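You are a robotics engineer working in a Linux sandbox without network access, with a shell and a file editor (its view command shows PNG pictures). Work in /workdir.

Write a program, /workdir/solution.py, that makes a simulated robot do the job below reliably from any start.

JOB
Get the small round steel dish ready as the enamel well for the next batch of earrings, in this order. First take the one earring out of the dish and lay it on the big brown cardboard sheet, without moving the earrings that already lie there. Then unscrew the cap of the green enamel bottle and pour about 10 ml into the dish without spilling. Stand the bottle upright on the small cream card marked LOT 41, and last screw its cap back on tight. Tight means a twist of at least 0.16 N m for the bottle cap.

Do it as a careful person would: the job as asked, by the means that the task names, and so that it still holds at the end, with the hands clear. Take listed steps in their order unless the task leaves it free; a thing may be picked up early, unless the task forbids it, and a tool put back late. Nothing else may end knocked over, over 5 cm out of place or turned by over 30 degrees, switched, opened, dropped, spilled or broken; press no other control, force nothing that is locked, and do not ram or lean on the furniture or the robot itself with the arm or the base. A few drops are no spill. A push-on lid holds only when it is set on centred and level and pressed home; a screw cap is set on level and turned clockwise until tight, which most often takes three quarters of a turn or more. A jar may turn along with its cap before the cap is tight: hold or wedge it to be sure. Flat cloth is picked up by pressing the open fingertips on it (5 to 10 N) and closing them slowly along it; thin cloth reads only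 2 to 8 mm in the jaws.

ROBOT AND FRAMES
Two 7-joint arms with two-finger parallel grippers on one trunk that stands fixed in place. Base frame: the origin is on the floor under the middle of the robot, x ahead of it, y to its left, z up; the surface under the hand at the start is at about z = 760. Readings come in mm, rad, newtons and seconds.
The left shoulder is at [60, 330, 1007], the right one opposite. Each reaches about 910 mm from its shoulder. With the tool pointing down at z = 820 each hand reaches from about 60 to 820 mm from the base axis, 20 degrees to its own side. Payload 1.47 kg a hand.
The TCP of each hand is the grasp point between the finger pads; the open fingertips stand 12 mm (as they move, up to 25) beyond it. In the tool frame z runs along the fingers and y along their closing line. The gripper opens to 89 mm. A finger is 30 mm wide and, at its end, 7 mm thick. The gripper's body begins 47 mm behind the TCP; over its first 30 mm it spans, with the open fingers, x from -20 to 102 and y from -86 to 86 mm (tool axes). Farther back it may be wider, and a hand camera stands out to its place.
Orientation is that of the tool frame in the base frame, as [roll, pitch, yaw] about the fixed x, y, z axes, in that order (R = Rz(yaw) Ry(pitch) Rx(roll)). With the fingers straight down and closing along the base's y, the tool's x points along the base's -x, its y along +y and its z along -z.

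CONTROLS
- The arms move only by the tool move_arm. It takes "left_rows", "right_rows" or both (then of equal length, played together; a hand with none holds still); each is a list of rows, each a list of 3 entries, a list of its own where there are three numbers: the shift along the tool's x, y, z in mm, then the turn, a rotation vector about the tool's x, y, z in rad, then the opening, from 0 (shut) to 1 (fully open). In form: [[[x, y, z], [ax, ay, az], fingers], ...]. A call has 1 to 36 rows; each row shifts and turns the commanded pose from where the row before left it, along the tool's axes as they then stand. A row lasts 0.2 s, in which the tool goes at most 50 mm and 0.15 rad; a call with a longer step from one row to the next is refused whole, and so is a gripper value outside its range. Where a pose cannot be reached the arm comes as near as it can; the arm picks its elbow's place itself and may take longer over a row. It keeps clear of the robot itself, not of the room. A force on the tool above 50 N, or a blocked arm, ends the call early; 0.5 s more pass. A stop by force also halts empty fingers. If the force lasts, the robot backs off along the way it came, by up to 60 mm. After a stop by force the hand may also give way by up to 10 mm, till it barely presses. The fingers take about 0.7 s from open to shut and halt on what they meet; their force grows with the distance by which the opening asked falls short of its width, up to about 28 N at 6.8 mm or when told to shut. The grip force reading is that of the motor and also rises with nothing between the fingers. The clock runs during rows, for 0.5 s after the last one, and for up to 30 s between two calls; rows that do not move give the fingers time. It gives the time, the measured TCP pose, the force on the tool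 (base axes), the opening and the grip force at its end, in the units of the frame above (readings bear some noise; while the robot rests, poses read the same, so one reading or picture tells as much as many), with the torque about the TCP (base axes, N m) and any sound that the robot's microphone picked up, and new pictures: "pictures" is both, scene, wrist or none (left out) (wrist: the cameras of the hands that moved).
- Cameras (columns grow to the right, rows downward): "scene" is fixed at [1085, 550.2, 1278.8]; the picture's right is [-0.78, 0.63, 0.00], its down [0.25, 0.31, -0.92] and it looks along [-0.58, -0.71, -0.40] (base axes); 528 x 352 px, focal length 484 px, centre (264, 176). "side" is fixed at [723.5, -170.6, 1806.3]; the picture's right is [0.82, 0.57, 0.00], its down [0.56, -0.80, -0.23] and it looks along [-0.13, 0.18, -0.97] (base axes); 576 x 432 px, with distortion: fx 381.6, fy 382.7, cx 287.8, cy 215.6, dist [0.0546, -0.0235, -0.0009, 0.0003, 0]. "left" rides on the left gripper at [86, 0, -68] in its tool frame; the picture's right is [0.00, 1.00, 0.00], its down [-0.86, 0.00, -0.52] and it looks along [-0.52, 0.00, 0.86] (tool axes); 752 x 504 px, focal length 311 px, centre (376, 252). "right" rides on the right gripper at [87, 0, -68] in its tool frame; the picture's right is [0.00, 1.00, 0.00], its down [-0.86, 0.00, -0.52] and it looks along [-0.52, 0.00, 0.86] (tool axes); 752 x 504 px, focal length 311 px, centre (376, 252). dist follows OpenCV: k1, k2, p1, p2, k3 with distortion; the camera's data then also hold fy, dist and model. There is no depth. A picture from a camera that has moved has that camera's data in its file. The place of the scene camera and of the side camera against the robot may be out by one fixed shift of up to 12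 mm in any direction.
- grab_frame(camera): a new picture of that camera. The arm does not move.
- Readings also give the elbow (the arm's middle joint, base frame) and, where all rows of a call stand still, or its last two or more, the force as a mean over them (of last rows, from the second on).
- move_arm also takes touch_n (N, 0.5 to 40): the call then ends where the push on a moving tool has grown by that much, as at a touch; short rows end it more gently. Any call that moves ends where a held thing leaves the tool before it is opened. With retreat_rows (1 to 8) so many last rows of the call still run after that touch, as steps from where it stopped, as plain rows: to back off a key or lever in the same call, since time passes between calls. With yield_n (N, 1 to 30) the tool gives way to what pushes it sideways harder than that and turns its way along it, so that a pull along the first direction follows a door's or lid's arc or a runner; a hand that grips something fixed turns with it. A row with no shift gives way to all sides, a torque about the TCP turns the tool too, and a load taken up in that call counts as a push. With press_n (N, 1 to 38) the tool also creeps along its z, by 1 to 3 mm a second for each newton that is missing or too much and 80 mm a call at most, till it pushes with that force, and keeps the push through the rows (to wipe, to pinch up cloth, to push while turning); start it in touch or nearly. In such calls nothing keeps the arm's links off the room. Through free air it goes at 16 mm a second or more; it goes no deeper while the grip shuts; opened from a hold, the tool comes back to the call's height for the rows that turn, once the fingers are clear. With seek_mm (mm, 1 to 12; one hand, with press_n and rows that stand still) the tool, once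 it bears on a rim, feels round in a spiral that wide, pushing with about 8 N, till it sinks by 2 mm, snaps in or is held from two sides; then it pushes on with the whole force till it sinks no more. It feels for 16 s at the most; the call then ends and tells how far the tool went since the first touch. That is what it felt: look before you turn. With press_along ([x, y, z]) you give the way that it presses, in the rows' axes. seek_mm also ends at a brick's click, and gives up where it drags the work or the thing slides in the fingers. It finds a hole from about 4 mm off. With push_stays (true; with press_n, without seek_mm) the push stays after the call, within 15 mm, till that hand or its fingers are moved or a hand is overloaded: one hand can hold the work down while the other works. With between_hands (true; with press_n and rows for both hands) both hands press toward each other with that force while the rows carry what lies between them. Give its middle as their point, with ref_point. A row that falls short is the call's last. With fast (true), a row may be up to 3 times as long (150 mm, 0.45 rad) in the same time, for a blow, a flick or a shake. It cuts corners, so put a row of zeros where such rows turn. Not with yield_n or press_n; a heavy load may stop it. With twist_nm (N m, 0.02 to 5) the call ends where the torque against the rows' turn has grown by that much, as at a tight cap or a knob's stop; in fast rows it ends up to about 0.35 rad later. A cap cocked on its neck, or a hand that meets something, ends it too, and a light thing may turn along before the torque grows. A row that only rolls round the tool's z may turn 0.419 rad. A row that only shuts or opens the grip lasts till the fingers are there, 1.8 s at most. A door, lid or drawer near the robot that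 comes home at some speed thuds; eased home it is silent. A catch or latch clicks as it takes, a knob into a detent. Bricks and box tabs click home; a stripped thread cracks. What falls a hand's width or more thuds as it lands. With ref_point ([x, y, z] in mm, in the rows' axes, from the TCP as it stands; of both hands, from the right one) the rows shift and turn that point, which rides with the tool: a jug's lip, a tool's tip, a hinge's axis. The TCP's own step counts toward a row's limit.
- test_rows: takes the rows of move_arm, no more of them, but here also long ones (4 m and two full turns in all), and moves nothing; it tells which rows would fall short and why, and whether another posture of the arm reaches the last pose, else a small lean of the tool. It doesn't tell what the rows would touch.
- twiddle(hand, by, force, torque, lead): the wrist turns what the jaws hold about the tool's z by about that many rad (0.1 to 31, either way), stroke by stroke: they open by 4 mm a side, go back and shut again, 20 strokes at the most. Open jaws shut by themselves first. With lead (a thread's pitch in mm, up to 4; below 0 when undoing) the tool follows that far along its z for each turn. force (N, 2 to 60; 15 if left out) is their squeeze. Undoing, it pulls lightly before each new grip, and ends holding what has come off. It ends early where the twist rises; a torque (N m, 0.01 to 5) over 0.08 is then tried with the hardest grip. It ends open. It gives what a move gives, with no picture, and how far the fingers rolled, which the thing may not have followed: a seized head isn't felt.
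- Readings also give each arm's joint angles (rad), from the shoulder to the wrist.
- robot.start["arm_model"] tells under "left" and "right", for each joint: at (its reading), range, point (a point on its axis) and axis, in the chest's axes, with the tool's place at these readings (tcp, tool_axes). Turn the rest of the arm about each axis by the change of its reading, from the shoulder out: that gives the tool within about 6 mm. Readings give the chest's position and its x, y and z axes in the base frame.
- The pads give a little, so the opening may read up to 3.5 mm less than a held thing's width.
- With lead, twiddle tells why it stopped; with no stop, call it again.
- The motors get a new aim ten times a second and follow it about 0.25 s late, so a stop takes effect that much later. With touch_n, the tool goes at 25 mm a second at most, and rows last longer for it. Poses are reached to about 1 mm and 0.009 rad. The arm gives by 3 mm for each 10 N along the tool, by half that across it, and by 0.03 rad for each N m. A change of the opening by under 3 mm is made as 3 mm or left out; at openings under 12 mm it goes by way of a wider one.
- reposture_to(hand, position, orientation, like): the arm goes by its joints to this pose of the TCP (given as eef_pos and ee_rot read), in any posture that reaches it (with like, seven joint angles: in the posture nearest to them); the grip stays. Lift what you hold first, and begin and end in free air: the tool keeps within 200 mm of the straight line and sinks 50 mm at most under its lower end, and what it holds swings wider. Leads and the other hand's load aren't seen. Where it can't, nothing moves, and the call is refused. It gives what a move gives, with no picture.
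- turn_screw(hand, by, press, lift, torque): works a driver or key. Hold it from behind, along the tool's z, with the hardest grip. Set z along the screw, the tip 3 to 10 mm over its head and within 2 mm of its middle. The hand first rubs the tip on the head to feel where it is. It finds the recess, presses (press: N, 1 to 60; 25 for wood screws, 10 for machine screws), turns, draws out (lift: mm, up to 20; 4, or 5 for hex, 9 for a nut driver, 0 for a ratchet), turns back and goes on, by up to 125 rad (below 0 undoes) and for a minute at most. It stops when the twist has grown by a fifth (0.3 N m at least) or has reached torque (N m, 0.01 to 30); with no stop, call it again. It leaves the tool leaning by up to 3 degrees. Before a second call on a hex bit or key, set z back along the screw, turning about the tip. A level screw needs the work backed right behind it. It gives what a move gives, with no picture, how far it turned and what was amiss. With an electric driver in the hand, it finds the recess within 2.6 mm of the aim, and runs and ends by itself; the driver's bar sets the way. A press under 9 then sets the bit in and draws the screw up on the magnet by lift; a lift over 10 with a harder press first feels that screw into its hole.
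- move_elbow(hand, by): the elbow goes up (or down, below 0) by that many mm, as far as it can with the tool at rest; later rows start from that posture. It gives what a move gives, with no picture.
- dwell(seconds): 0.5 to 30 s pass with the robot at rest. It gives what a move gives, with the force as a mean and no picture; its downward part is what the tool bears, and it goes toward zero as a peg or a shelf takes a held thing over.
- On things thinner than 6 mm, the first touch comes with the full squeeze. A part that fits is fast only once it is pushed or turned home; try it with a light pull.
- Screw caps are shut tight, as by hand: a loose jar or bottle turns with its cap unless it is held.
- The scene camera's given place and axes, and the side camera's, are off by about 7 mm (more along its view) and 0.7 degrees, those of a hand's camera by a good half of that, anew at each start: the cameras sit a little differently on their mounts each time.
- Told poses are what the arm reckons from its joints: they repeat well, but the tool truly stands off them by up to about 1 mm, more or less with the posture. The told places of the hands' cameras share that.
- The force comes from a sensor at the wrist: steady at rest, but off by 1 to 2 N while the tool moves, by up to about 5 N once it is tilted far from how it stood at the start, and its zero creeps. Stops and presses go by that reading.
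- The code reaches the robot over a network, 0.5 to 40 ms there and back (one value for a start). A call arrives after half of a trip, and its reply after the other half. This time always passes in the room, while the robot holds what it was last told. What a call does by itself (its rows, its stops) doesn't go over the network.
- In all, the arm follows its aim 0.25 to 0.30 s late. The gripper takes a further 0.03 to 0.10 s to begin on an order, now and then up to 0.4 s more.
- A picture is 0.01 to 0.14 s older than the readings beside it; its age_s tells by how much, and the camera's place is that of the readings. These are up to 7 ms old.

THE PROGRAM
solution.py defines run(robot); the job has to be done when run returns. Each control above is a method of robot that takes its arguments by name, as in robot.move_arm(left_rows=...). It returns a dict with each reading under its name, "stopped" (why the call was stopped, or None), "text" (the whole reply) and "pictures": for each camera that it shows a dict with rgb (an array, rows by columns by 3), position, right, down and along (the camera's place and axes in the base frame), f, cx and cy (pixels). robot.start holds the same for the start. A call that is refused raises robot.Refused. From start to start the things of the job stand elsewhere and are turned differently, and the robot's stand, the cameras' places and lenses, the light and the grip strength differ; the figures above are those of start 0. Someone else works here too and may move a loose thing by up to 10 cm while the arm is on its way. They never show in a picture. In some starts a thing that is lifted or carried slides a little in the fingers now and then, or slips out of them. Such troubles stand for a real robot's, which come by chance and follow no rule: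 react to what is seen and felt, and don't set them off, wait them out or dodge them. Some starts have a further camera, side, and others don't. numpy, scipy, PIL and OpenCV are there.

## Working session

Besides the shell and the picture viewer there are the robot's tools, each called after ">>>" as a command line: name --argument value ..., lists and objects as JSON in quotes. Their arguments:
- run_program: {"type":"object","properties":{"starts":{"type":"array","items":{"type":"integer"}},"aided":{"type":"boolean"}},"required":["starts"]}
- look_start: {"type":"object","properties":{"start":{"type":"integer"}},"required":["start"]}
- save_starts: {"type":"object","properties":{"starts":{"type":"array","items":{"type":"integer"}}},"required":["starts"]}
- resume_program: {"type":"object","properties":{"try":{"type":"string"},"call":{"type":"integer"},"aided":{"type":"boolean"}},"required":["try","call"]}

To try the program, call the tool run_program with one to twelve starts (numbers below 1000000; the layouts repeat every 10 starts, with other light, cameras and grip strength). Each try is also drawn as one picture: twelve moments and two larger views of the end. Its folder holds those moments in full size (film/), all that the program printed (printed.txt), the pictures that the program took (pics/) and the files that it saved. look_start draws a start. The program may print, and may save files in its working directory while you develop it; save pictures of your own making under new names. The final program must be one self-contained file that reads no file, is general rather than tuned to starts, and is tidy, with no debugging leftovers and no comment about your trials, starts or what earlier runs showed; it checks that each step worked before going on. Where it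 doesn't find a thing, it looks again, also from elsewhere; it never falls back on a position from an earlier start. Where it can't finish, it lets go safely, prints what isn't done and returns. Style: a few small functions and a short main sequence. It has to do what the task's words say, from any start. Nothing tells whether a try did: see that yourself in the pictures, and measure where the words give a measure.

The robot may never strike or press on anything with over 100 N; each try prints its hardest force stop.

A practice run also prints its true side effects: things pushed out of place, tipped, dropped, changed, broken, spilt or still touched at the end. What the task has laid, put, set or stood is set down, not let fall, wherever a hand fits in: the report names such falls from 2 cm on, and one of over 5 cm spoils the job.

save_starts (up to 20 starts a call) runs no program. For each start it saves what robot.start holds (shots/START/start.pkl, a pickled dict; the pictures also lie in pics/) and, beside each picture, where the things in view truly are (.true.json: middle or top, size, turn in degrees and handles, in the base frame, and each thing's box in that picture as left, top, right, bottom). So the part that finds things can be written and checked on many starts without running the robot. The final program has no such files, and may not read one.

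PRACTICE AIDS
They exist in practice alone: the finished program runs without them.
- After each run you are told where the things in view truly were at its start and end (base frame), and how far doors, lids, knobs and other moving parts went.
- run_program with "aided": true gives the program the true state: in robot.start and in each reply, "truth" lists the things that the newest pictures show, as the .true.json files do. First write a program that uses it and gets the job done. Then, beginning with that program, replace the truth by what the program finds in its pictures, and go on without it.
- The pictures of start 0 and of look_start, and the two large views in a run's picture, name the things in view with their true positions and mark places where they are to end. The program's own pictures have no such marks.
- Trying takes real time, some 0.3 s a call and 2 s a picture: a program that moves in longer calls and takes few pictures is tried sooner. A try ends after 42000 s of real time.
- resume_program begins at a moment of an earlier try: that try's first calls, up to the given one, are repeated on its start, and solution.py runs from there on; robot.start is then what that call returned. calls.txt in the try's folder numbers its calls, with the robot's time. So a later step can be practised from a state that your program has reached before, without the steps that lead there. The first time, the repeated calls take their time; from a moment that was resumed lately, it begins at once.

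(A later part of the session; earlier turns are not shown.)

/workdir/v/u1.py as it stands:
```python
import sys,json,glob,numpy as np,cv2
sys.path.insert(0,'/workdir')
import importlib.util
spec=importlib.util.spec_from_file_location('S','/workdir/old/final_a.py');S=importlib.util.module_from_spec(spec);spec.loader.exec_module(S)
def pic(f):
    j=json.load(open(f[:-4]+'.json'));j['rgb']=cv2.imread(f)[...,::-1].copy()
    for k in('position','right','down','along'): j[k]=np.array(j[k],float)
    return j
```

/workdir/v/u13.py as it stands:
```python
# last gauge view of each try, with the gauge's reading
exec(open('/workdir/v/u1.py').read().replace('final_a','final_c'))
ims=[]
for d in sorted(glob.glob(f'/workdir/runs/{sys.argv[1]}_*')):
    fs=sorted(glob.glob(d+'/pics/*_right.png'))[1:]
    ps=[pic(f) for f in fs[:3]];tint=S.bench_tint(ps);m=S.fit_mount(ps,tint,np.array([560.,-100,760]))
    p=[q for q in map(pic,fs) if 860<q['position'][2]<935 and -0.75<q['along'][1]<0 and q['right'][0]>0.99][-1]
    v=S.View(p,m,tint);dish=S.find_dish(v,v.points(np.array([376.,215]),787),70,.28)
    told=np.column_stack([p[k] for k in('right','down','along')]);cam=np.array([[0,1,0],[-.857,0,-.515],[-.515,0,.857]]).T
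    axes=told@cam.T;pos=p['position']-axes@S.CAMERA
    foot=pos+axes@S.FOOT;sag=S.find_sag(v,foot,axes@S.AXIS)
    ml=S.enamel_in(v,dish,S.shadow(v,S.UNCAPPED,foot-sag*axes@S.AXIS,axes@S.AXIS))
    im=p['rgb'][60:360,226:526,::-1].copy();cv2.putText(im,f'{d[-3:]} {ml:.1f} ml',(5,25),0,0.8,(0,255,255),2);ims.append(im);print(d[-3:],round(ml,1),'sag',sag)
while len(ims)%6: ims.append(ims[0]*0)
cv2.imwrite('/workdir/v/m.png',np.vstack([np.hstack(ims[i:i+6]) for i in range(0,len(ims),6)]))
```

>>> run_program --starts '[130,131,132,133,134,135,136,137,138,139]'

```text
start 130: the program ran to its end; ended at 264 s after 241 calls; force stops 0; side effects: none; picture: runs/057_start130/film.png
truly, at the start (base frame, mm): green earring middle [590.0, -60.0, 769.0], turned 90.0 degrees; cardboard sheet middle [758.0, -183.0, 762.0], turned 90.0 degrees; green enamel bottle middle [639.0, 145.0, 806.0], turned -72.0 degrees; steel dish middle [590.0, -60.0, 774.0], turned 90.0 degrees; lot card middle [480.0, 20.0, 760.0], turned 90.0 degrees; bottle cap middle [515.0, 330.0, 852.0], turned 90.0 degrees; bottle cap middle [570.0, 275.0, 852.0], turned 90.0 degrees; black enamel bottle middle [515.0, 330.0, 808.0], turned 90.0 degrees; yellow enamel bottle middle [570.0, 275.0, 808.0], turned 90.0 degrees; bottle cap middle [575.0, 385.0, 852.0], turned 90.0 degrees; bottle cap middle [639.0, 145.0, 848.0], turned -72.0 degrees; bottle cap middle [510.0, 450.0, 864.0], turned -90.0 degrees; white enamel bottle middle [575.0, 385.0, 808.0], turned 90.0 degrees; hardener bottle middle [510.0, 450.0, 814.0], turned -90.0 degrees; spray button middle [685.0, 87.0, 861.0], slid to -0.0 (shut 0.0, open 5.0); thinner spray bottle middle [685.0, 87.0, 805.0],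 turned 30.0 degrees
truly, at the end (base frame, mm): green earring middle [703.0, -110.0, 765.0], turned 113.0 degrees; cardboard sheet middle [758.0, -183.0, 762.0], turned 90.0 degrees; green enamel bottle middle [479.0, 20.0, 807.0], turned -73.0 degrees; steel dish middle [591.0, -51.0, 774.0], turned 95.0 degrees; lot card middle [480.0, 20.0, 760.0], turned 90.0 degrees; bottle cap middle [479.0, 20.0, 849.0], turned -33.0 degrees; bottle cap middle [515.0, 330.0, 852.0], turned 90.0 degrees; bottle cap middle [570.0, 275.0, 852.0], turned 90.0 degrees; black enamel bottle middle [515.0, 330.0, 808.0], turned 90.0 degrees; bottle cap middle [510.0, 450.0, 864.0], turned -90.0 degrees; bottle cap middle [575.0, 385.0, 852.0], turned 90.0 degrees; yellow enamel bottle middle [570.0, 275.0, 808.0], turned 90.0 degrees; hardener bottle middle [510.0, 450.0, 814.0], turned -90.0 degrees; white enamel bottle middle [575.0, 385.0, 808.0], turned 90.0 degrees; red earring middle [713.0, -24.0, 772.0], turned -55.0 degrees; red earring middle [712.0, -33.0, 768.0], turned -22.0 degrees
truly, parts that move: spray button slides from 0 (shut) to 5 (open) mm: -0 at the start, -0 to -0 on the way, -0 at the end
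Done.

start 131: the program ran to its end; ended at 459 s after 327 calls; force stops 0; side effects: none; picture: runs/057_start131/film.png
truly, at the start (base frame, mm): cardboard sheet middle [808.0, -184.0, 762.0], turned 90.0 degrees; green enamel bottle middle [718.0, 210.0, 806.0], turned 7.0 degrees; steel dish middle [640.0, -60.0, 774.0], turned 90.0 degrees; lot card middle [532.0, 69.0, 760.0], turned -114.0 degrees; bottle cap middle [565.0, 330.0, 852.0], turned 90.0 degrees; bottle cap middle [620.0, 275.0, 852.0], turned 90.0 degrees; black enamel bottle middle [565.0, 330.0, 808.0], turned 90.0 degrees; yellow enamel bottle middle [620.0, 275.0, 808.0], turned 90.0 degrees; bottle cap middle [625.0, 385.0, 852.0], turned 90.0 degrees; bottle cap middle [560.0, 450.0, 864.0], turned -90.0 degrees; bottle cap middle [718.0, 210.0, 848.0], turned 7.0 degrees; white enamel bottle middle [625.0, 385.0, 808.0], turned 90.0 degrees; hardener bottle middle [560.0, 450.0, 814.0], turned -90.0 degrees; spray button middle [735.0, 86.0, 861.0], slid to -0.0 (shut 0.0, open 5.0); red earring middle [763.0, -25.0, 772.0], turned -55.0 degrees; red earring middle [762.0, -34.0, 768.0], turned -22.0 degrees
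truly, at the end (base frame, mm): green earring middle [752.0, -108.0, 765.0], turned 117.0 degrees; cardboard sheet middle [808.0, -183.0, 762.0], turned 90.0 degrees; green enamel bottle middle [531.0, 69.0, 807.0], turned 6.0 degrees; steel dish middle [642.0, -54.0, 774.0], turned 90.0 degrees; lot card middle [532.0, 69.0, 760.0], turned -114.0 degrees; bottle cap middle [531.0, 69.0, 849.0], turned 162.0 degrees; bottle cap middle [565.0, 330.0, 852.0], turned 90.0 degrees; black enamel bottle middle [565.0, 330.0, 808.0], turned 90.0 degrees; bottle cap middle [560.0, 450.0, 864.0], turned -90.0 degrees; bottle cap middle [620.0, 275.0, 852.0], turned 90.0 degrees; spray button middle [735.0, 86.0, 861.0], slid to -0.0 (shut 0.0, open 5.0); red earring middle [763.0, -25.0, 772.0], turned -55.0 degrees; red earring middle [762.0, -34.0, 768.0], turned -22.0 degrees; bottle cap middle [625.0, 385.0, 852.0], turned 90.0 degrees; red earring middle [763.0, -35.0, 762.0], turned -101.0 degrees; thinner spray bottle middle [735.0, 86.0, 805.0], turned 30.0 degrees
truly, parts that move: spray button slides from 0 (shut) to 5 (open) mm: -0 at the start, -0 to -0 on the way, -0 at the end
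Done.

start 132: the program ran to its end; ended at 264 s after 231 calls; force stops 0; side effects: none; picture: runs/057_start132/film.png
truly, at the start (base frame, mm): green earring middle [590.0, -60.0, 769.0], turned 90.0 degrees; cardboard sheet middle [758.0, -183.0, 762.0], turned 90.0 degrees; green enamel bottle middle [802.0, 65.0, 806.0], turned -55.0 degrees; steel dish middle [590.0, -60.0, 774.0], turned 90.0 degrees; lot card middle [483.0, -7.0, 760.0], turned 8.0 degrees; bottle cap middle [570.0, 275.0, 852.0], turned 90.0 degrees; bottle cap middle [515.0, 330.0, 852.0], turned 90.0 degrees; yellow enamel bottle middle [570.0, 275.0, 808.0], turned 90.0 degrees; black enamel bottle middle [515.0, 330.0, 808.0], turned 90.0 degrees; bottle cap middle [575.0, 385.0, 852.0], turned 90.0 degrees; spray button middle [685.0, 87.0, 861.0], slid to -0.0 (shut 0.0, open 5.0); bottle cap middle [510.0, 450.0, 864.0], turned -90.0 degrees; white enamel bottle middle [575.0, 385.0, 808.0], turned 90.0 degrees; thinner spray bottle middle [685.0, 87.0, 805.0], turned 30.0 degrees; hardener bottle middle [510.0, 450.0, 814.0], turned -90.0 degrees; bottle cap middle [742.0, 125.0, 837.0], turned 90.0 degrees
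truly, at the end (base frame, mm): green earring middle [702.0, -105.0, 765.0], turned 116.0 degrees; cardboard sheet middle [758.0, -183.0, 762.0], turned 90.0 degrees; green enamel bottle middle [485.0, -7.0, 807.0], turned -55.0 degrees; steel dish middle [592.0, -53.0, 774.0], turned 90.0 degrees; lot card middle [483.0, -7.0, 760.0], turned 8.0 degrees; bottle cap middle [485.0, -7.0, 849.0], turned -17.0 degrees; bottle cap middle [515.0, 330.0, 852.0], turned 90.0 degrees; bottle cap middle [570.0, 275.0, 852.0], turned 90.0 degrees; black enamel bottle middle [515.0, 330.0, 808.0], turned 90.0 degrees; bottle cap middle [510.0, 450.0, 864.0], turned -90.0 degrees; bottle cap middle [575.0, 385.0, 852.0], turned 90.0 degrees; yellow enamel bottle middle [570.0, 275.0, 808.0], turned 90.0 degrees; hardener bottle middle [510.0, 450.0, 814.0], turned -90.0 degrees; white enamel bottle middle [575.0, 385.0, 808.0], turned 90.0 degrees; red earring middle [713.0, -34.0, 762.0], turned -101.0 degrees; red earring middle [712.0, -33.0, 768.0], turned -22.0 degrees
truly, parts that move: spray button slides from 0 (shut) to 5 (open) mm: -0 at the start, -0 to -0 on the way, -0 at the end
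Done.

start 133: the program ran to its end; ended at 262 s after 231 calls; force stops 0; side effects: none; picture: runs/057_start133/film.png
truly, at the start (base frame, mm): green earring middle [640.0, -111.0, 769.0], turned 90.0 degrees; cardboard sheet middle [808.0, -234.0, 762.0], turned 90.0 degrees; green enamel bottle middle [875.0, 190.0, 806.0], turned -125.0 degrees; steel dish middle [640.0, -110.0, 774.0], turned 90.0 degrees; lot card middle [530.0, -30.0, 760.0], turned 90.0 degrees; bottle cap middle [565.0, 280.0, 852.0], turned 90.0 degrees; bottle cap middle [620.0, 225.0, 852.0], turned 90.0 degrees; black enamel bottle middle [565.0, 280.0, 808.0], turned 90.0 degrees; bottle cap middle [560.0, 400.0, 864.0], turned -90.0 degrees; yellow enamel bottle middle [620.0, 225.0, 808.0], turned 90.0 degrees; bottle cap middle [625.0, 335.0, 852.0], turned 90.0 degrees; white enamel bottle middle [625.0, 335.0, 808.0], turned 90.0 degrees; hardener bottle middle [560.0, 400.0, 814.0], turned -90.0 degrees; spray button middle [735.0, 36.0, 861.0], slid to -0.0 (shut 0.0, open 5.0); thinner spray bottle middle [735.0, 36.0, 805.0], turned 30.0 degrees; wooden stirrer middle [565.0, 497.0, 828.0], turned 90.0 degrees
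truly, at the end (base frame, mm): green earring middle [752.0, -160.0, 765.0], turned 114.0 degrees; cardboard sheet middle [808.0, -233.0, 762.0], turned 90.0 degrees; green enamel bottle middle [531.0, -29.0, 807.0], turned -125.0 degrees; steel dish middle [642.0, -104.0, 774.0], turned 91.0 degrees; lot card middle [530.0, -30.0, 760.0], turned 90.0 degrees; bottle cap middle [531.0, -29.0, 849.0], turned -87.0 degrees; bottle cap middle [565.0, 280.0, 852.0], turned 90.0 degrees; bottle cap middle [560.0, 400.0, 864.0], turned -90.0 degrees; black enamel bottle middle [565.0, 280.0, 808.0], turned 90.0 degrees; hardener bottle middle [560.0, 400.0, 814.0], turned -90.0 degrees; bottle cap middle [620.0, 225.0, 852.0], turned 90.0 degrees; bottle cap middle [625.0, 335.0, 852.0], turned 90.0 degrees; red earring middle [763.0, -75.0, 772.0], turned -55.0 degrees; red earring middle [762.0, -84.0, 768.0], turned -22.0 degrees; red earring middle [763.0, -85.0, 762.0], turned -101.0 degrees; red earring middle [765.0, -76.0, 769.0], turned -87.0 degrees
truly, parts that move: spray button slides from 0 (shut) to 5 (open) mm: -0 at the start, -0 to -0 on the way, -0 at the end
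Done.

start 134: the program ran to its end; ended at 271 s after 230 calls; force stops 0; side effects: none; picture: runs/057_start134/film.png
truly, at the start (base frame, mm): green earring middle [590.0, -110.0, 769.0], turned 90.0 degrees; cardboard sheet middle [758.0, -233.0, 762.0], turned 90.0 degrees; green enamel bottle middle [828.0, 103.0, 806.0], turned -35.0 degrees; steel dish middle [590.0, -110.0, 774.0], turned 90.0 degrees; lot card middle [471.0, 1.0, 760.0], turned 84.0 degrees; bottle cap middle [515.0, 280.0, 852.0], turned 90.0 degrees; bottle cap middle [570.0, 225.0, 852.0], turned 90.0 degrees; black enamel bottle middle [515.0, 280.0, 808.0], turned 90.0 degrees; yellow enamel bottle middle [570.0, 225.0, 808.0], turned 90.0 degrees; bottle cap middle [575.0, 335.0, 852.0], turned 90.0 degrees; bottle cap middle [510.0, 400.0, 864.0], turned -90.0 degrees; spray button middle [685.0, 37.0, 861.0], slid to -0.0 (shut 0.0, open 5.0); white enamel bottle middle [575.0, 335.0, 808.0], turned 90.0 degrees; hardener bottle middle [510.0, 400.0, 814.0], turned -90.0 degrees; thinner spray bottle middle [685.0, 37.0, 805.0], turned 30.0 degrees; bottle cap middle [742.0, 75.0, 837.0], turned 90.0 degrees
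truly, at the end (base frame, mm): green earring middle [703.0, -158.0, 765.0], turned 106.0 degrees; cardboard sheet middle [758.0, -233.0, 762.0], turned 90.0 degrees; green enamel bottle middle [469.0, 1.0, 807.0], turned -35.0 degrees; steel dish middle [593.0, -105.0, 774.0], turned 90.0 degrees; lot card middle [471.0, 1.0, 760.0], turned 84.0 degrees; bottle cap middle [469.0, 1.0, 849.0], turned 5.0 degrees; black enamel bottle middle [515.0, 280.0, 808.0], turned 90.0 degrees; bottle cap middle [570.0, 225.0, 852.0], turned 90.0 degrees; hardener bottle middle [510.0, 400.0, 814.0], turned -90.0 degrees; white enamel bottle middle [575.0, 335.0, 808.0], turned 90.0 degrees; yellow enamel bottle middle [570.0, 225.0, 808.0], turned 90.0 degrees; spray button middle [685.0, 37.0, 861.0], slid to -0.0 (shut 0.0, open 5.0); red earring middle [713.0, -74.0, 772.0], turned -55.0 degrees; red earring middle [712.0, -83.0, 768.0], turned -22.0 degrees; red earring middle [713.0, -84.0, 762.0], turned -101.0 degrees; stick tin middle [515.0, 480.0, 795.0], turned 90.0 degrees
truly, parts that move: spray button slides from 0 (shut) to 5 (open) mm: -0 at the start, -0 to -0 on the way, -0 at the end
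Done.

start 135: the program ran to its end; ended at 288 s after 238 calls; force stops 0; side effects: none; picture: runs/057_start135/film.png
truly, at the start (base frame, mm): cardboard sheet middle [758.0, -234.0, 762.0], turned 90.0 degrees; green enamel bottle middle [887.0, 88.0, 806.0], turned 13.0 degrees; steel dish middle [590.0, -110.0, 774.0], turned 90.0 degrees; lot card middle [471.0, 8.0, 760.0], turned -178.0 degrees; bottle cap middle [515.0, 280.0, 852.0], turned 90.0 degrees; bottle cap middle [570.0, 225.0, 852.0], turned 90.0 degrees; black enamel bottle middle [515.0, 280.0, 808.0], turned 90.0 degrees; yellow enamel bottle middle [570.0, 225.0, 808.0], turned 90.0 degrees; bottle cap middle [575.0, 335.0, 852.0], turned 90.0 degrees; bottle cap middle [510.0, 400.0, 864.0], turned -90.0 degrees; spray button middle [685.0, 36.0, 861.0], slid to -0.0 (shut 0.0, open 5.0); white enamel bottle middle [575.0, 335.0, 808.0], turned 90.0 degrees; hardener bottle middle [510.0, 400.0, 814.0], turned -90.0 degrees
truly, at the end (base frame, mm): green earring middle [705.0, -158.0, 765.0], turned -86.0 degrees; cardboard sheet middle [758.0, -234.0, 762.0], turned 90.0 degrees; green enamel bottle middle [479.0, 10.0, 807.0], turned 4.0 degrees; steel dish middle [592.0, -105.0, 774.0], turned 90.0 degrees; lot card middle [471.0, 8.0, 760.0], turned -178.0 degrees; bottle cap middle [479.0, 10.0, 849.0], turned 54.0 degrees; bottle cap middle [515.0, 280.0, 852.0], turned 90.0 degrees; bottle cap middle [510.0, 400.0, 864.0], turned -90.0 degrees; black enamel bottle middle [515.0, 280.0, 808.0], turned 90.0 degrees; bottle cap middle [575.0, 335.0, 852.0], turned 90.0 degrees; bottle cap middle [570.0, 225.0, 852.0], turned 90.0 degrees; hardener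 bottle middle [510.0, 400.0, 814.0], turned -90.0 degrees; white enamel bottle middle [575.0, 335.0, 808.0], turned 90.0 degrees; yellow enamel bottle middle [570.0, 225.0, 808.0], turned 90.0 degrees; spray button middle [685.0, 36.0, 861.0], slid to -0.0 (shut 0.0, open 5.0); wooden stirrer middle [515.0, 497.0, 828.0], turned 90.0 degrees
truly, parts that move: spray button slides from 0 (shut) to 5 (open) mm: -0 at the start, -0 to -0 on the way, -0 at the end; blanks drawer slides from 0 (shut) to 85 (open) mm: -0 at the start, -0 to -0 on the way, -0 at the end
Done.

start 136: the program ran to its end; ended at 268 s after 231 calls; force stops 0; side effects: none; picture: runs/057_start136/film.png
truly, at the start (base frame, mm): green earring middle [590.0, -60.0, 769.0], turned 90.0 degrees; cardboard sheet middle [758.0, -183.0, 762.0], turned 90.0 degrees; green enamel bottle middle [818.0, 239.0, 806.0], turned -128.0 degrees; steel dish middle [590.0, -60.0, 774.0], turned 90.0 degrees; lot card middle [488.0, -102.0, 760.0], turned 0.0 degrees; bottle cap middle [515.0, 330.0, 852.0], turned 90.0 degrees; bottle cap middle [570.0, 275.0, 852.0], turned 90.0 degrees; black enamel bottle middle [515.0, 330.0, 808.0], turned 90.0 degrees; yellow enamel bottle middle [570.0, 275.0, 808.0], turned 90.0 degrees; bottle cap middle [575.0, 385.0, 852.0], turned 90.0 degrees; bottle cap middle [510.0, 450.0, 864.0], turned -90.0 degrees; white enamel bottle middle [575.0, 385.0, 808.0], turned 90.0 degrees; hardener bottle middle [510.0, 450.0, 814.0], turned -90.0 degrees; spray button middle [685.0, 87.0, 861.0], slid to -0.0 (shut 0.0, open 5.0); thinner spray bottle middle [685.0, 87.0, 805.0], turned 30.0 degrees; mixing cup middle [685.0, 320.0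, 786.0], turned 90.0 degrees
truly, at the end (base frame, mm): green earring middle [702.0, -109.0, 765.0], turned 116.0 degrees; cardboard sheet middle [758.0, -183.0, 762.0], turned 90.0 degrees; green enamel bottle middle [489.0, -102.0, 807.0], turned -128.0 degrees; steel dish middle [591.0, -57.0, 774.0], turned 89.0 degrees; lot card middle [488.0, -102.0, 760.0], turned 0.0 degrees; bottle cap middle [489.0, -102.0, 849.0], turned -89.0 degrees; bottle cap middle [515.0, 330.0, 852.0], turned 90.0 degrees; bottle cap middle [570.0, 275.0, 852.0], turned 90.0 degrees; black enamel bottle middle [515.0, 330.0, 808.0], turned 90.0 degrees; bottle cap middle [510.0, 450.0, 864.0], turned -90.0 degrees; bottle cap middle [575.0, 385.0, 852.0], turned 90.0 degrees; cigarette butt middle [575.0, -440.0, 767.0], turned -20.0 degrees; yellow enamel bottle middle [570.0, 275.0, 808.0], turned 90.0 degrees; hardener bottle middle [510.0, 450.0, 814.0], turned -90.0 degrees; white enamel bottle middle [575.0, 385.0, 808.0], turned 90.0 degrees; black ashtray middle [621.0, -453.0, 774.0], turned 89.0 degrees
truly, parts that move: spray button slides from 0 (shut) to 5 (open) mm: -0 at the start, -0 to -0 on the way, -0 at the end
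Done.

start 137: the program ran to its end; ended at 280 s after 242 calls; force stops 0; side effects: none; picture: runs/057_start137/film.png
truly, at the start (base frame, mm): green earring middle [640.0, -60.0, 769.0], turned 90.0 degrees; cardboard sheet middle [808.0, -183.0, 762.0], turned 90.0 degrees; green enamel bottle middle [542.0, 141.0, 806.0], turned -92.0 degrees; steel dish middle [640.0, -60.0, 774.0], turned 90.0 degrees; lot card middle [542.0, 58.0, 760.0], turned -104.0 degrees; bottle cap middle [542.0, 141.0, 848.0], turned -92.0 degrees; bottle cap middle [565.0, 330.0, 852.0], turned 90.0 degrees; bottle cap middle [620.0, 275.0, 852.0], turned 90.0 degrees; black enamel bottle middle [565.0, 330.0, 808.0], turned 90.0 degrees; yellow enamel bottle middle [620.0, 275.0, 808.0], turned 90.0 degrees; bottle cap middle [625.0, 385.0, 852.0], turned 90.0 degrees; bottle cap middle [560.0, 450.0, 864.0], turned -90.0 degrees; spray button middle [735.0, 87.0, 861.0], slid to -0.0 (shut 0.0, open 5.0); white enamel bottle middle [625.0, 385.0, 808.0], turned 90.0 degrees; hardener bottle middle [560.0, 450.0, 814.0], turned -90.0 degrees; thinner spray bottle middle [735.0, 87.0, 805.0], turned 30.0 degrees
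truly, at the end (base frame, mm): green earring middle [756.0, -108.0, 765.0], turned -81.0 degrees; cardboard sheet middle [808.0, -183.0, 762.0], turned 90.0 degrees; green enamel bottle middle [541.0, 61.0, 807.0], turned -88.0 degrees; steel dish middle [645.0, -49.0, 774.0], turned 76.0 degrees; lot card middle [542.0, 58.0, 760.0], turned -104.0 degrees; bottle cap middle [541.0, 61.0, 849.0], turned -52.0 degrees; bottle cap middle [565.0, 330.0, 852.0], turned 90.0 degrees; black enamel bottle middle [565.0, 330.0, 808.0], turned 90.0 degrees; bottle cap middle [620.0, 275.0, 852.0], turned 90.0 degrees; spray button middle [735.0, 87.0, 861.0], slid to -0.0 (shut 0.0, open 5.0); red earring middle [763.0, -24.0, 772.0], turned -55.0 degrees; red earring middle [762.0, -33.0, 768.0], turned -22.0 degrees; red earring middle [763.0, -34.0, 762.0], turned -101.0 degrees; red earring middle [765.0, -25.0, 769.0], turned -87.0 degrees; red earring middle [762.0, -23.0, 762.0], turned 94.0 degrees; red earring middle [767.0, -12.0, 765.0], turned 136.0 degrees
truly, parts that move: spray button slides from 0 (shut) to 5 (open) mm: -0 at the start, -0 to -0 on the way, -0 at the end
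Done.

start 138: the program ran to its end; ended at 275 s after 235 calls; force stops 0; side effects: none; picture: runs/057_start138/film.png
truly, at the start (base frame, mm): green earring middle [590.0, -61.0, 769.0], turned 90.0 degrees; cardboard sheet middle [758.0, -184.0, 762.0], turned 90.0 degrees; green enamel bottle middle [587.0, 220.0, 806.0], turned 35.0 degrees; steel dish middle [590.0, -60.0, 774.0], turned 90.0 degrees; lot card middle [480.0, 20.0, 760.0], turned 90.0 degrees; bottle cap middle [515.0, 330.0, 852.0], turned 90.0 degrees; bottle cap middle [587.0, 220.0, 848.0], turned 35.0 degrees; bottle cap middle [570.0, 275.0, 852.0], turned 90.0 degrees; black enamel bottle middle [515.0, 330.0, 808.0], turned 90.0 degrees; spray button middle [685.0, 86.0, 861.0], slid to -0.0 (shut 0.0, open 5.0); yellow enamel bottle middle [570.0, 275.0, 808.0], turned 90.0 degrees; bottle cap middle [575.0, 385.0, 852.0], turned 90.0 degrees; bottle cap middle [510.0, 450.0, 864.0], turned -90.0 degrees; red earring middle [713.0, -25.0, 772.0], turned -55.0 degrees; thinner spray bottle middle [685.0, 86.0, 805.0], turned 30.0 degrees; white enamel bottle middle [575.0, 385.0, 808.0], turned 90.0 degrees
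truly, at the end (base frame, mm): green earring middle [703.0, -109.0, 765.0], turned 109.0 degrees; cardboard sheet middle [758.0, -184.0, 762.0], turned 90.0 degrees; green enamel bottle middle [480.0, 21.0, 807.0], turned 34.0 degrees; steel dish middle [590.0, -60.0, 774.0], turned 90.0 degrees; lot card middle [480.0, 20.0, 760.0], turned 90.0 degrees; bottle cap middle [480.0, 21.0, 849.0], turned 73.0 degrees; bottle cap middle [515.0, 330.0, 852.0], turned 90.0 degrees; bottle cap middle [570.0, 275.0, 852.0], turned 90.0 degrees; black enamel bottle middle [515.0, 330.0, 808.0], turned 90.0 degrees; bottle cap middle [510.0, 450.0, 864.0], turned -90.0 degrees; bottle cap middle [575.0, 385.0, 852.0], turned 90.0 degrees; yellow enamel bottle middle [570.0, 275.0, 808.0], turned 90.0 degrees; hardener bottle middle [510.0, 450.0, 814.0], turned -90.0 degrees; white enamel bottle middle [575.0, 385.0, 808.0], turned 90.0 degrees; red earring middle [713.0, -25.0, 772.0], turned -55.0 degrees; red earring middle [712.0, -34.0, 768.0], turned -22.0 degrees
truly, parts that move: spray button slides from 0 (shut) to 5 (open) mm: -0 at the start, -0 to -0 on the way, -0 at the end
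Done.

start 139: the program ran to its end; ended at 274 s after 237 calls; force stops 0; side effects: none; picture: runs/057_start139/film.png
truly, at the start (base frame, mm): green earring middle [590.0, -11.0, 769.0], turned 90.0 degrees; cardboard sheet middle [758.0, -134.0, 762.0], turned 90.0 degrees; green enamel bottle middle [677.0, 252.0, 806.0], turned 153.0 degrees; steel dish middle [590.0, -10.0, 774.0], turned 90.0 degrees; lot card middle [511.0, 104.0, 760.0], turned 76.0 degrees; bottle cap middle [515.0, 380.0, 852.0], turned 90.0 degrees; bottle cap middle [570.0, 325.0, 852.0], turned 90.0 degrees; black enamel bottle middle [515.0, 380.0, 808.0], turned 90.0 degrees; yellow enamel bottle middle [570.0, 325.0, 808.0], turned 90.0 degrees; bottle cap middle [575.0, 435.0, 852.0], turned 90.0 degrees; bottle cap middle [677.0, 252.0, 848.0], turned 152.0 degrees; bottle cap middle [510.0, 500.0, 864.0], turned -90.0 degrees; spray button middle [685.0, 136.0, 861.0], slid to -0.0 (shut 0.0, open 5.0); white enamel bottle middle [575.0, 435.0, 808.0], turned 90.0 degrees; hardener bottle middle [510.0, 500.0, 814.0], turned -90.0 degrees; thinner spray bottle middle [685.0, 136.0, 805.0], turned 30.0 degrees
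truly, at the end (base frame, mm): green earring middle [703.0, -65.0, 765.0], turned 125.0 degrees; cardboard sheet middle [758.0, -133.0, 762.0], turned 90.0 degrees; green enamel bottle middle [512.0, 100.0, 807.0], turned 143.0 degrees; steel dish middle [593.0, -1.0, 774.0], turned 84.0 degrees; lot card middle [511.0, 104.0, 760.0], turned 76.0 degrees; bottle cap middle [512.0, 100.0, 849.0], turned -178.0 degrees; bottle cap middle [515.0, 380.0, 852.0], turned 90.0 degrees; bottle cap middle [570.0, 325.0, 852.0], turned 90.0 degrees; black enamel bottle middle [515.0, 380.0, 808.0], turned 90.0 degrees; yellow enamel bottle middle [570.0, 325.0, 808.0], turned 90.0 degrees; bottle cap middle [510.0, 500.0, 864.0], turned -90.0 degrees; bottle cap middle [575.0, 435.0, 852.0], turned 90.0 degrees; spray button middle [685.0, 136.0, 861.0], slid to -0.0 (shut 0.0, open 5.0); red earring middle [713.0, 25.0, 772.0], turned -55.0 degrees; red earring middle [712.0, 16.0, 768.0], turned -22.0 degrees; red earring middle [713.0, 15.0, 762.0], turned -101.0 degrees
truly, parts that move: spray button slides from 0 (shut) to 5 (open) mm: -0 at the start, -0 to -0 on the way, -0 at the end
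Done.
```

```bash
cd /workdir && cmp solution.py old/final_e.py && cmp solution.py runs/057_start131/solution.py && python v/u13.py 057; for d in runs/05[67]_*; do echo $d $(cat $d/printed.txt | tr '\n' ' ') $(tail -1 $d/calls.txt); done; ls runs/057_start131/pics | grep png | tr '\n' ' '; cat v/pp.py
```

```text
130 10.3 sag 0
131 10.7 sag -1
132 9.8 sag -1
133 10.9 sag -1
134 11.1 sag 0
135 10.0 sag 19
136 10.5 sag -1
137 9.9 sag -1
138 10.3 sag -1
139 10.5 sag -1
runs/056_start120 Done. 237 261.5 s grab_frame
runs/056_start121 Done. 239 263.1 s grab_frame
runs/056_start122 Done. 237 274.3 s grab_frame
runs/056_start123 Done. 227 271.1 s grab_frame
runs/056_start124 Done. 240 268.8 s grab_frame
runs/056_start125 Done. 235 269.7 s grab_frame
runs/056_start126 Done. 235 256.6 s grab_frame
runs/056_start127 Done. 235 273.9 s grab_frame
runs/056_start128 Done. 238 266.2 s grab_frame
runs/056_start129 Done. 242 273.3 s grab_frame
runs/057_start130 Done. 241 264.5 s grab_frame
runs/057_start131 Done. 327 459.4 s grab_frame
runs/057_start132 Done. 231 264.1 s grab_frame
runs/057_start133 Done. 231 262.3 s grab_frame
runs/057_start134 Done. 230 271.2 s grab_frame
runs/057_start135 Done. 238 287.9 s grab_frame
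runs/057_start136 Done. 231 268.1 s grab_frame
runs/057_start137 Done. 242 280.5 s grab_frame
runs/057_start138 Done. 235 274.6 s grab_frame
runs/057_start139 Done. 237 274.0 s grab_frame
000_left.png 000_right.png 000_scene.png 000_side.png 008_left.png 012_left.png 016_left.png 021_right.png 025_right.png 029_right.png 033_right.png 036_right.png 040_right.png 043_right.png 046_right.png 055_right.png 064_right.png 068_right.png 071_right.png 075_right.png 084_left.png 087_left.png 089_left.png 107_right.png 109_right.png 111_right.png 143_right.png 145_right.png 147_right.png 152_right.png 153_right.png 156_right.png 158_right.png 160_right.png 162_right.png 164_right.png 166_right.png 168_right.png 171_right.png 173_right.png 175_right.png 177_right.png 179_right.png 181_right.png 182_right.png 183_right.png 184_right.png 185_right.png 186_right.png 187_right.png 189_right.png 190_right.png 191_right.png 192_right.png 193_right.png 194_right.png 195_right.png 196_right.png 199_right.png 200_right.png 201_right.png 203_right.png 204_right.png 206_right.png 207_right.png 208_right.png 209_right.png 211_right.png 212_right.png 213_right.png 215_right.png 219_right.png 221_right.png 223_right.png 225_right.png 233_right.png 238_right.png 241_right.png 243_right.png 254_left.png 273_left.png 291_left.png 308_left.png 323_left.png 337_right.png 339_right.png 341_right.png 371_right.png # pp.py run_dir hand first last step cols scale box
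import sys,glob,cv2,numpy as np,json
d,hand=sys.argv[1:3];a,b,st,cols=map(int,sys.argv[3:7]);sc=float(sys.argv[7]);x0,y0,x1,y1=map(int,sys.argv[8].split(','))
ims=[]
for f in [f for f in sorted(glob.glob(f'/workdir/runs/{d}/pics/*_{hand}.png')) if a<=int(f.split('/')[-1][:3])<=b][::st]:
    im=cv2.resize(cv2.imread(f)[y0:y1,x0:x1],None,fx=sc,fy=sc,interpolation=cv2.INTER_AREA if sc<1 else cv2.INTER_CUBIC)
    cv2.putText(im,f.split('/')[-1][:3],(3,16),0,0.55,(0,255,255),2);ims.append(im)
while len(ims)%cols: ims.append(ims[0]*0)
cv2.imwrite('/workdir/v/m.png',np.vstack([np.hstack(ims[i:i+cols]) for i in range(0,len(ims),cols)]))
```

View /workdir/runs/057_start131/film.png

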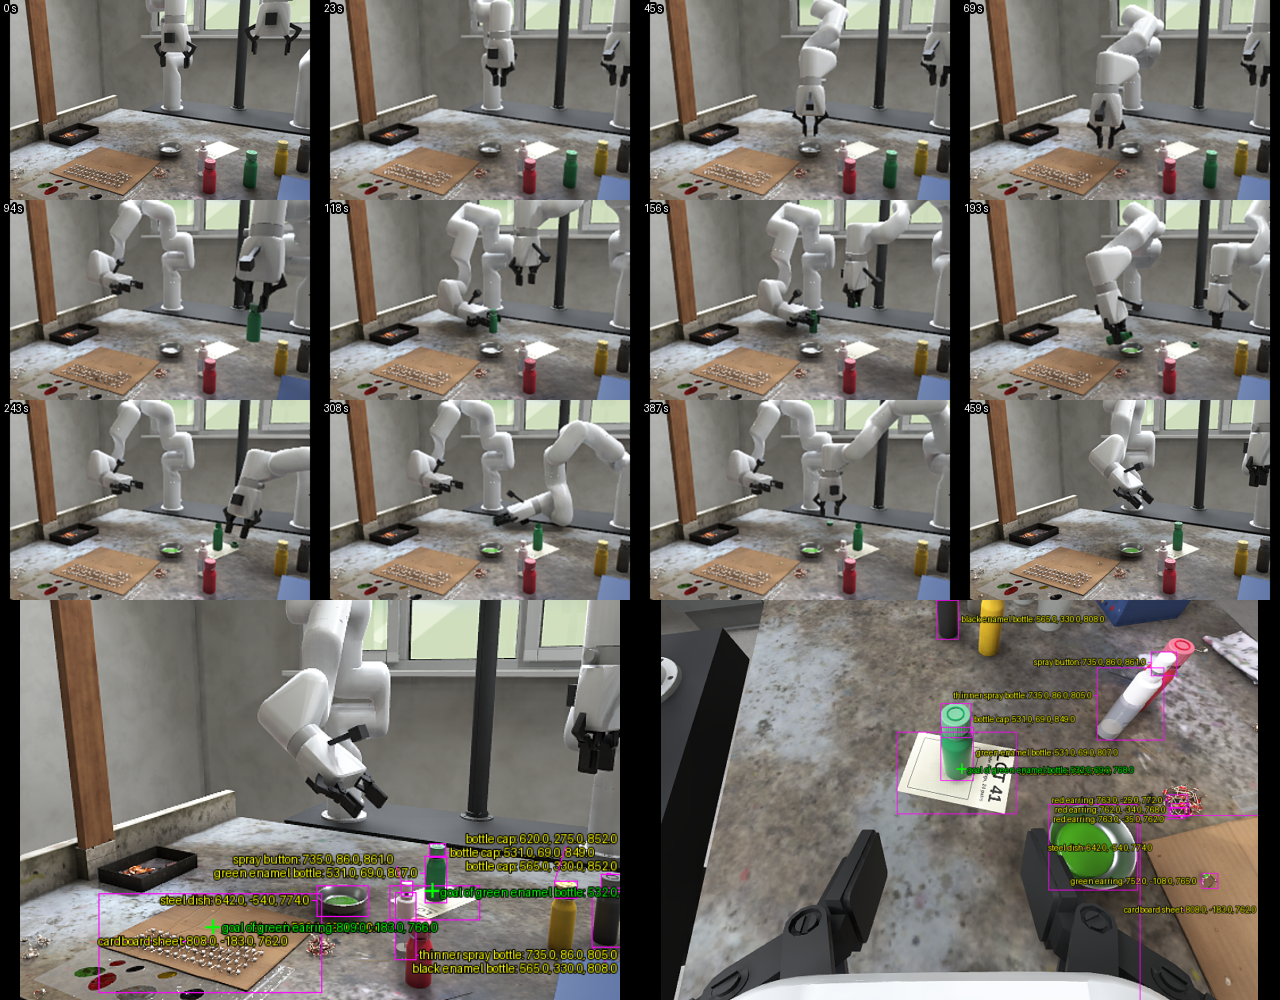

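```bash
cd /workdir && cp v/m.png v/m057.png && for d in runs/05[67]_*; do python - "$d" <<'E'
import sys,glob,json
d=sys.argv[1]
fs=sorted(glob.glob(d+'/pics/*_*.png'))
L=[int(f.split('/')[-1][:3]) for f in fs if f.endswith('_left.png')][4:]
R=[f for f in fs if f.endswith('_right.png') and 30<int(f.split('/')[-1][:3])<L[0]]
print(d[-3:],'right pics before fetch',len(R),[int(f.split('/')[-1][:3]) for f in R],'left pics',L)
E
done; python v/pp.py 057_start131 left 250 330 1 5 0.5 0,0,752,504; cp v/m.png v/m131.png
```

```text
120 right pics before fetch 10 [32, 36, 39, 43, 46, 55, 65, 68, 72, 75] left pics [85, 87, 89]
121 right pics before fetch 10 [31, 34, 38, 41, 45, 53, 63, 66, 70, 73] left pics [83, 85, 87]
122 right pics before fetch 10 [31, 35, 38, 42, 45, 54, 63, 67, 70, 74] left pics [84, 86, 88]
123 right pics before fetch 10 [32, 36, 39, 43, 46, 55, 65, 68, 72, 75] left pics [85, 88, 90]
124 right pics before fetch 10 [31, 35, 38, 42, 45, 53, 64, 67, 71, 74] left pics [84, 86, 88]
125 right pics before fetch 10 [32, 36, 39, 43, 46, 54, 64, 68, 71, 75] left pics [85, 87, 89]
126 right pics before fetch 10 [32, 35, 39, 42, 46, 54, 64, 67, 71, 74] left pics [84, 86, 88]
127 right pics before fetch 10 [32, 35, 39, 42, 46, 54, 63, 67, 70, 74] left pics [84, 86, 88]
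128 right pics before fetch 10 [32, 36, 39, 43, 46, 54, 64, 67, 71, 74] left pics [84, 86, 89]
129 right pics before fetch 10 [32, 36, 39, 43, 46, 55, 65, 68, 72, 75] left pics [85, 87, 89]
130 right pics before fetch 10 [32, 35, 39, 42, 46, 54, 64, 67, 71, 74] left pics [84, 86, 88]
131 right pics before fetch 10 [33, 36, 40, 43, 46, 55, 64, 68, 71, 75] left pics [84, 87, 89, 254, 273, 291, 308, 323]
132 right pics before fetch 10 [31, 34, 38, 41, 45, 53, 63, 66, 70, 73] left pics [83, 85, 87]
133 right pics before fetch 10 [32, 35, 39, 42, 46, 54, 64, 67, 71, 74] left pics [84, 87, 89]
134 right pics before fetch 10 [33, 36, 40, 43, 46, 55, 65, 68, 72, 75] left pics [85, 87, 89]
135 right pics before fetch 10 [32, 36, 39, 43, 46, 55, 65, 68, 72, 75] left pics [85, 88, 90]
136 right pics before fetch 10 [32, 36, 39, 43, 46, 55, 65, 68, 72, 75] left pics [85, 87, 89]
137 right pics before fetch 10 [32, 35, 39, 42, 45, 54, 64, 67, 71, 74] left pics [84, 86, 88]
138 right pics before fetch 10 [33, 36, 40, 43, 46, 55, 65, 68, 72, 75] left pics [85, 87, 89]
139 right pics before fetch 11 [33, 36, 40, 43, 47, 55, 65, 68, 72, 75, 79] left pics [89, 91, 93]
```

View /workdir/v/m057.png

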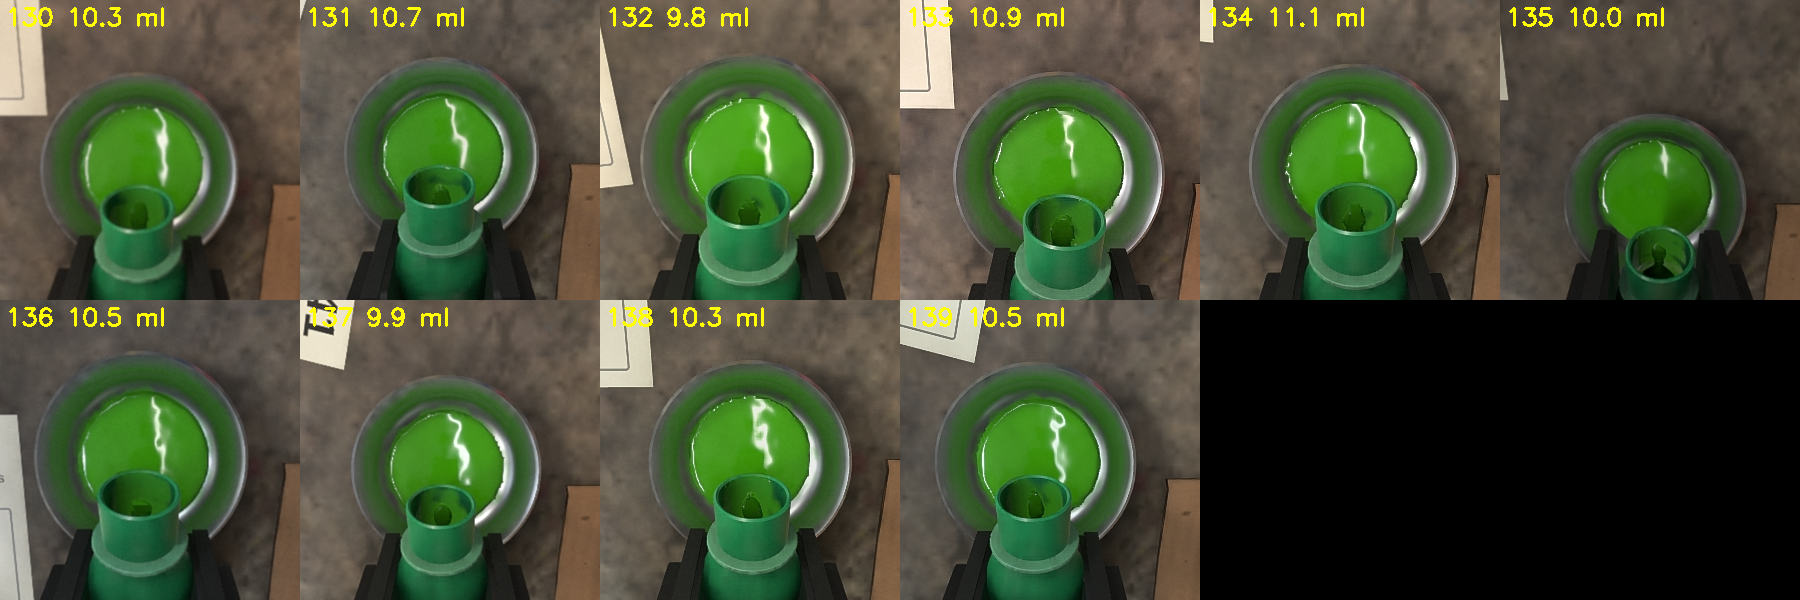

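```bash
cd /workdir && cmp solution.py runs/057_start139/solution.py && cmp solution.py runs/056_start120/solution.py && echo identical; grep -n "#" solution.py; grep -n -i "print\|open(\|pickle\|truth\|debug\|trial" solution.py; tail -28 solution.py
```

```text
identical
18:BODY = ((0, 15.0), (2, 16.2), (60, 16.2), (73, 11.5))  # (height, radius) along the bottle
22:TIP = 25.3  # how far the nearly shut fingertips stand beyond the TCP
247:    errors = np.zeros(len(spread))  # the mount's, then the arm's own at each picture
407:    if found is None or view.pixels(found[0])[1] < 40:  # at the picture's edge it could be the bottle's foot
446:LEVEL = 84  # the right hand's tilt while the bottle in it is upright
447:GRIP_HEIGHT, GRIP_SHORT = 51, 9  # where its TCP then is: above the bottle's foot, short of its axis
452:ASIDE = np.array([380.0, 170.0, TABLE])  # where the left hand waits with the cap
453:ROOMY = np.array([370.0, -170.0, TABLE])  # where the left hand has room to stand a fallen thing up
454:BACK = np.array([440.0, -330.0, 930.0])  # where the right hand waits
457:BRINK = 66  # tipped this far, the bottle does not yet run and the camera sees past it into the dish
459:AFTERFLOW_ML = 0.5  # what still runs out while the bottle tips back
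297:    unprinted = cv2.morphologyEx(view.sample(points).mean(2), cv2.MORPH_CLOSE, np.ones((3, 3)))
298:    grey = cv2.morphologyEx(unprinted, cv2.MORPH_OPEN, np.ones((3, 3)))
940:            print(f"Not done: {', '.join(name for name, _ in STEPS[i:])} ({trouble}).")
942:    print("Done.")
    elif hand.holds:
        set_down(hand, ASIDE if hand.name == "left" else ROOMY, 85)
    hand.rise(950)


STEPS = (
    ("find the things", look_around),
    ("lay the earring on the sheet", move_earring),
    ("open the green bottle", open_bottle),
    ("pour 10 ml into the dish", pour),
    ("stand the bottle on the card", stand_on_card),
    ("screw the cap on tight", close_bottle),
)


def run(robot):
    readings, where = dict(robot.start), {}
    left, right = Hand(robot, "left", readings, where), Hand(robot, "right", readings, where)
    for i, (_, step) in enumerate(STEPS):
        try:
            step(left, right)
        except (Trouble, robot.Refused) as trouble:
            for hand in (left, right):
                with suppress(Trouble, robot.Refused):
                    persist(2, let_go, hand)
            print(f"Not done: {', '.join(name for name, _ in STEPS[i:])} ({trouble}).")
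            return
    print("Done.")
```

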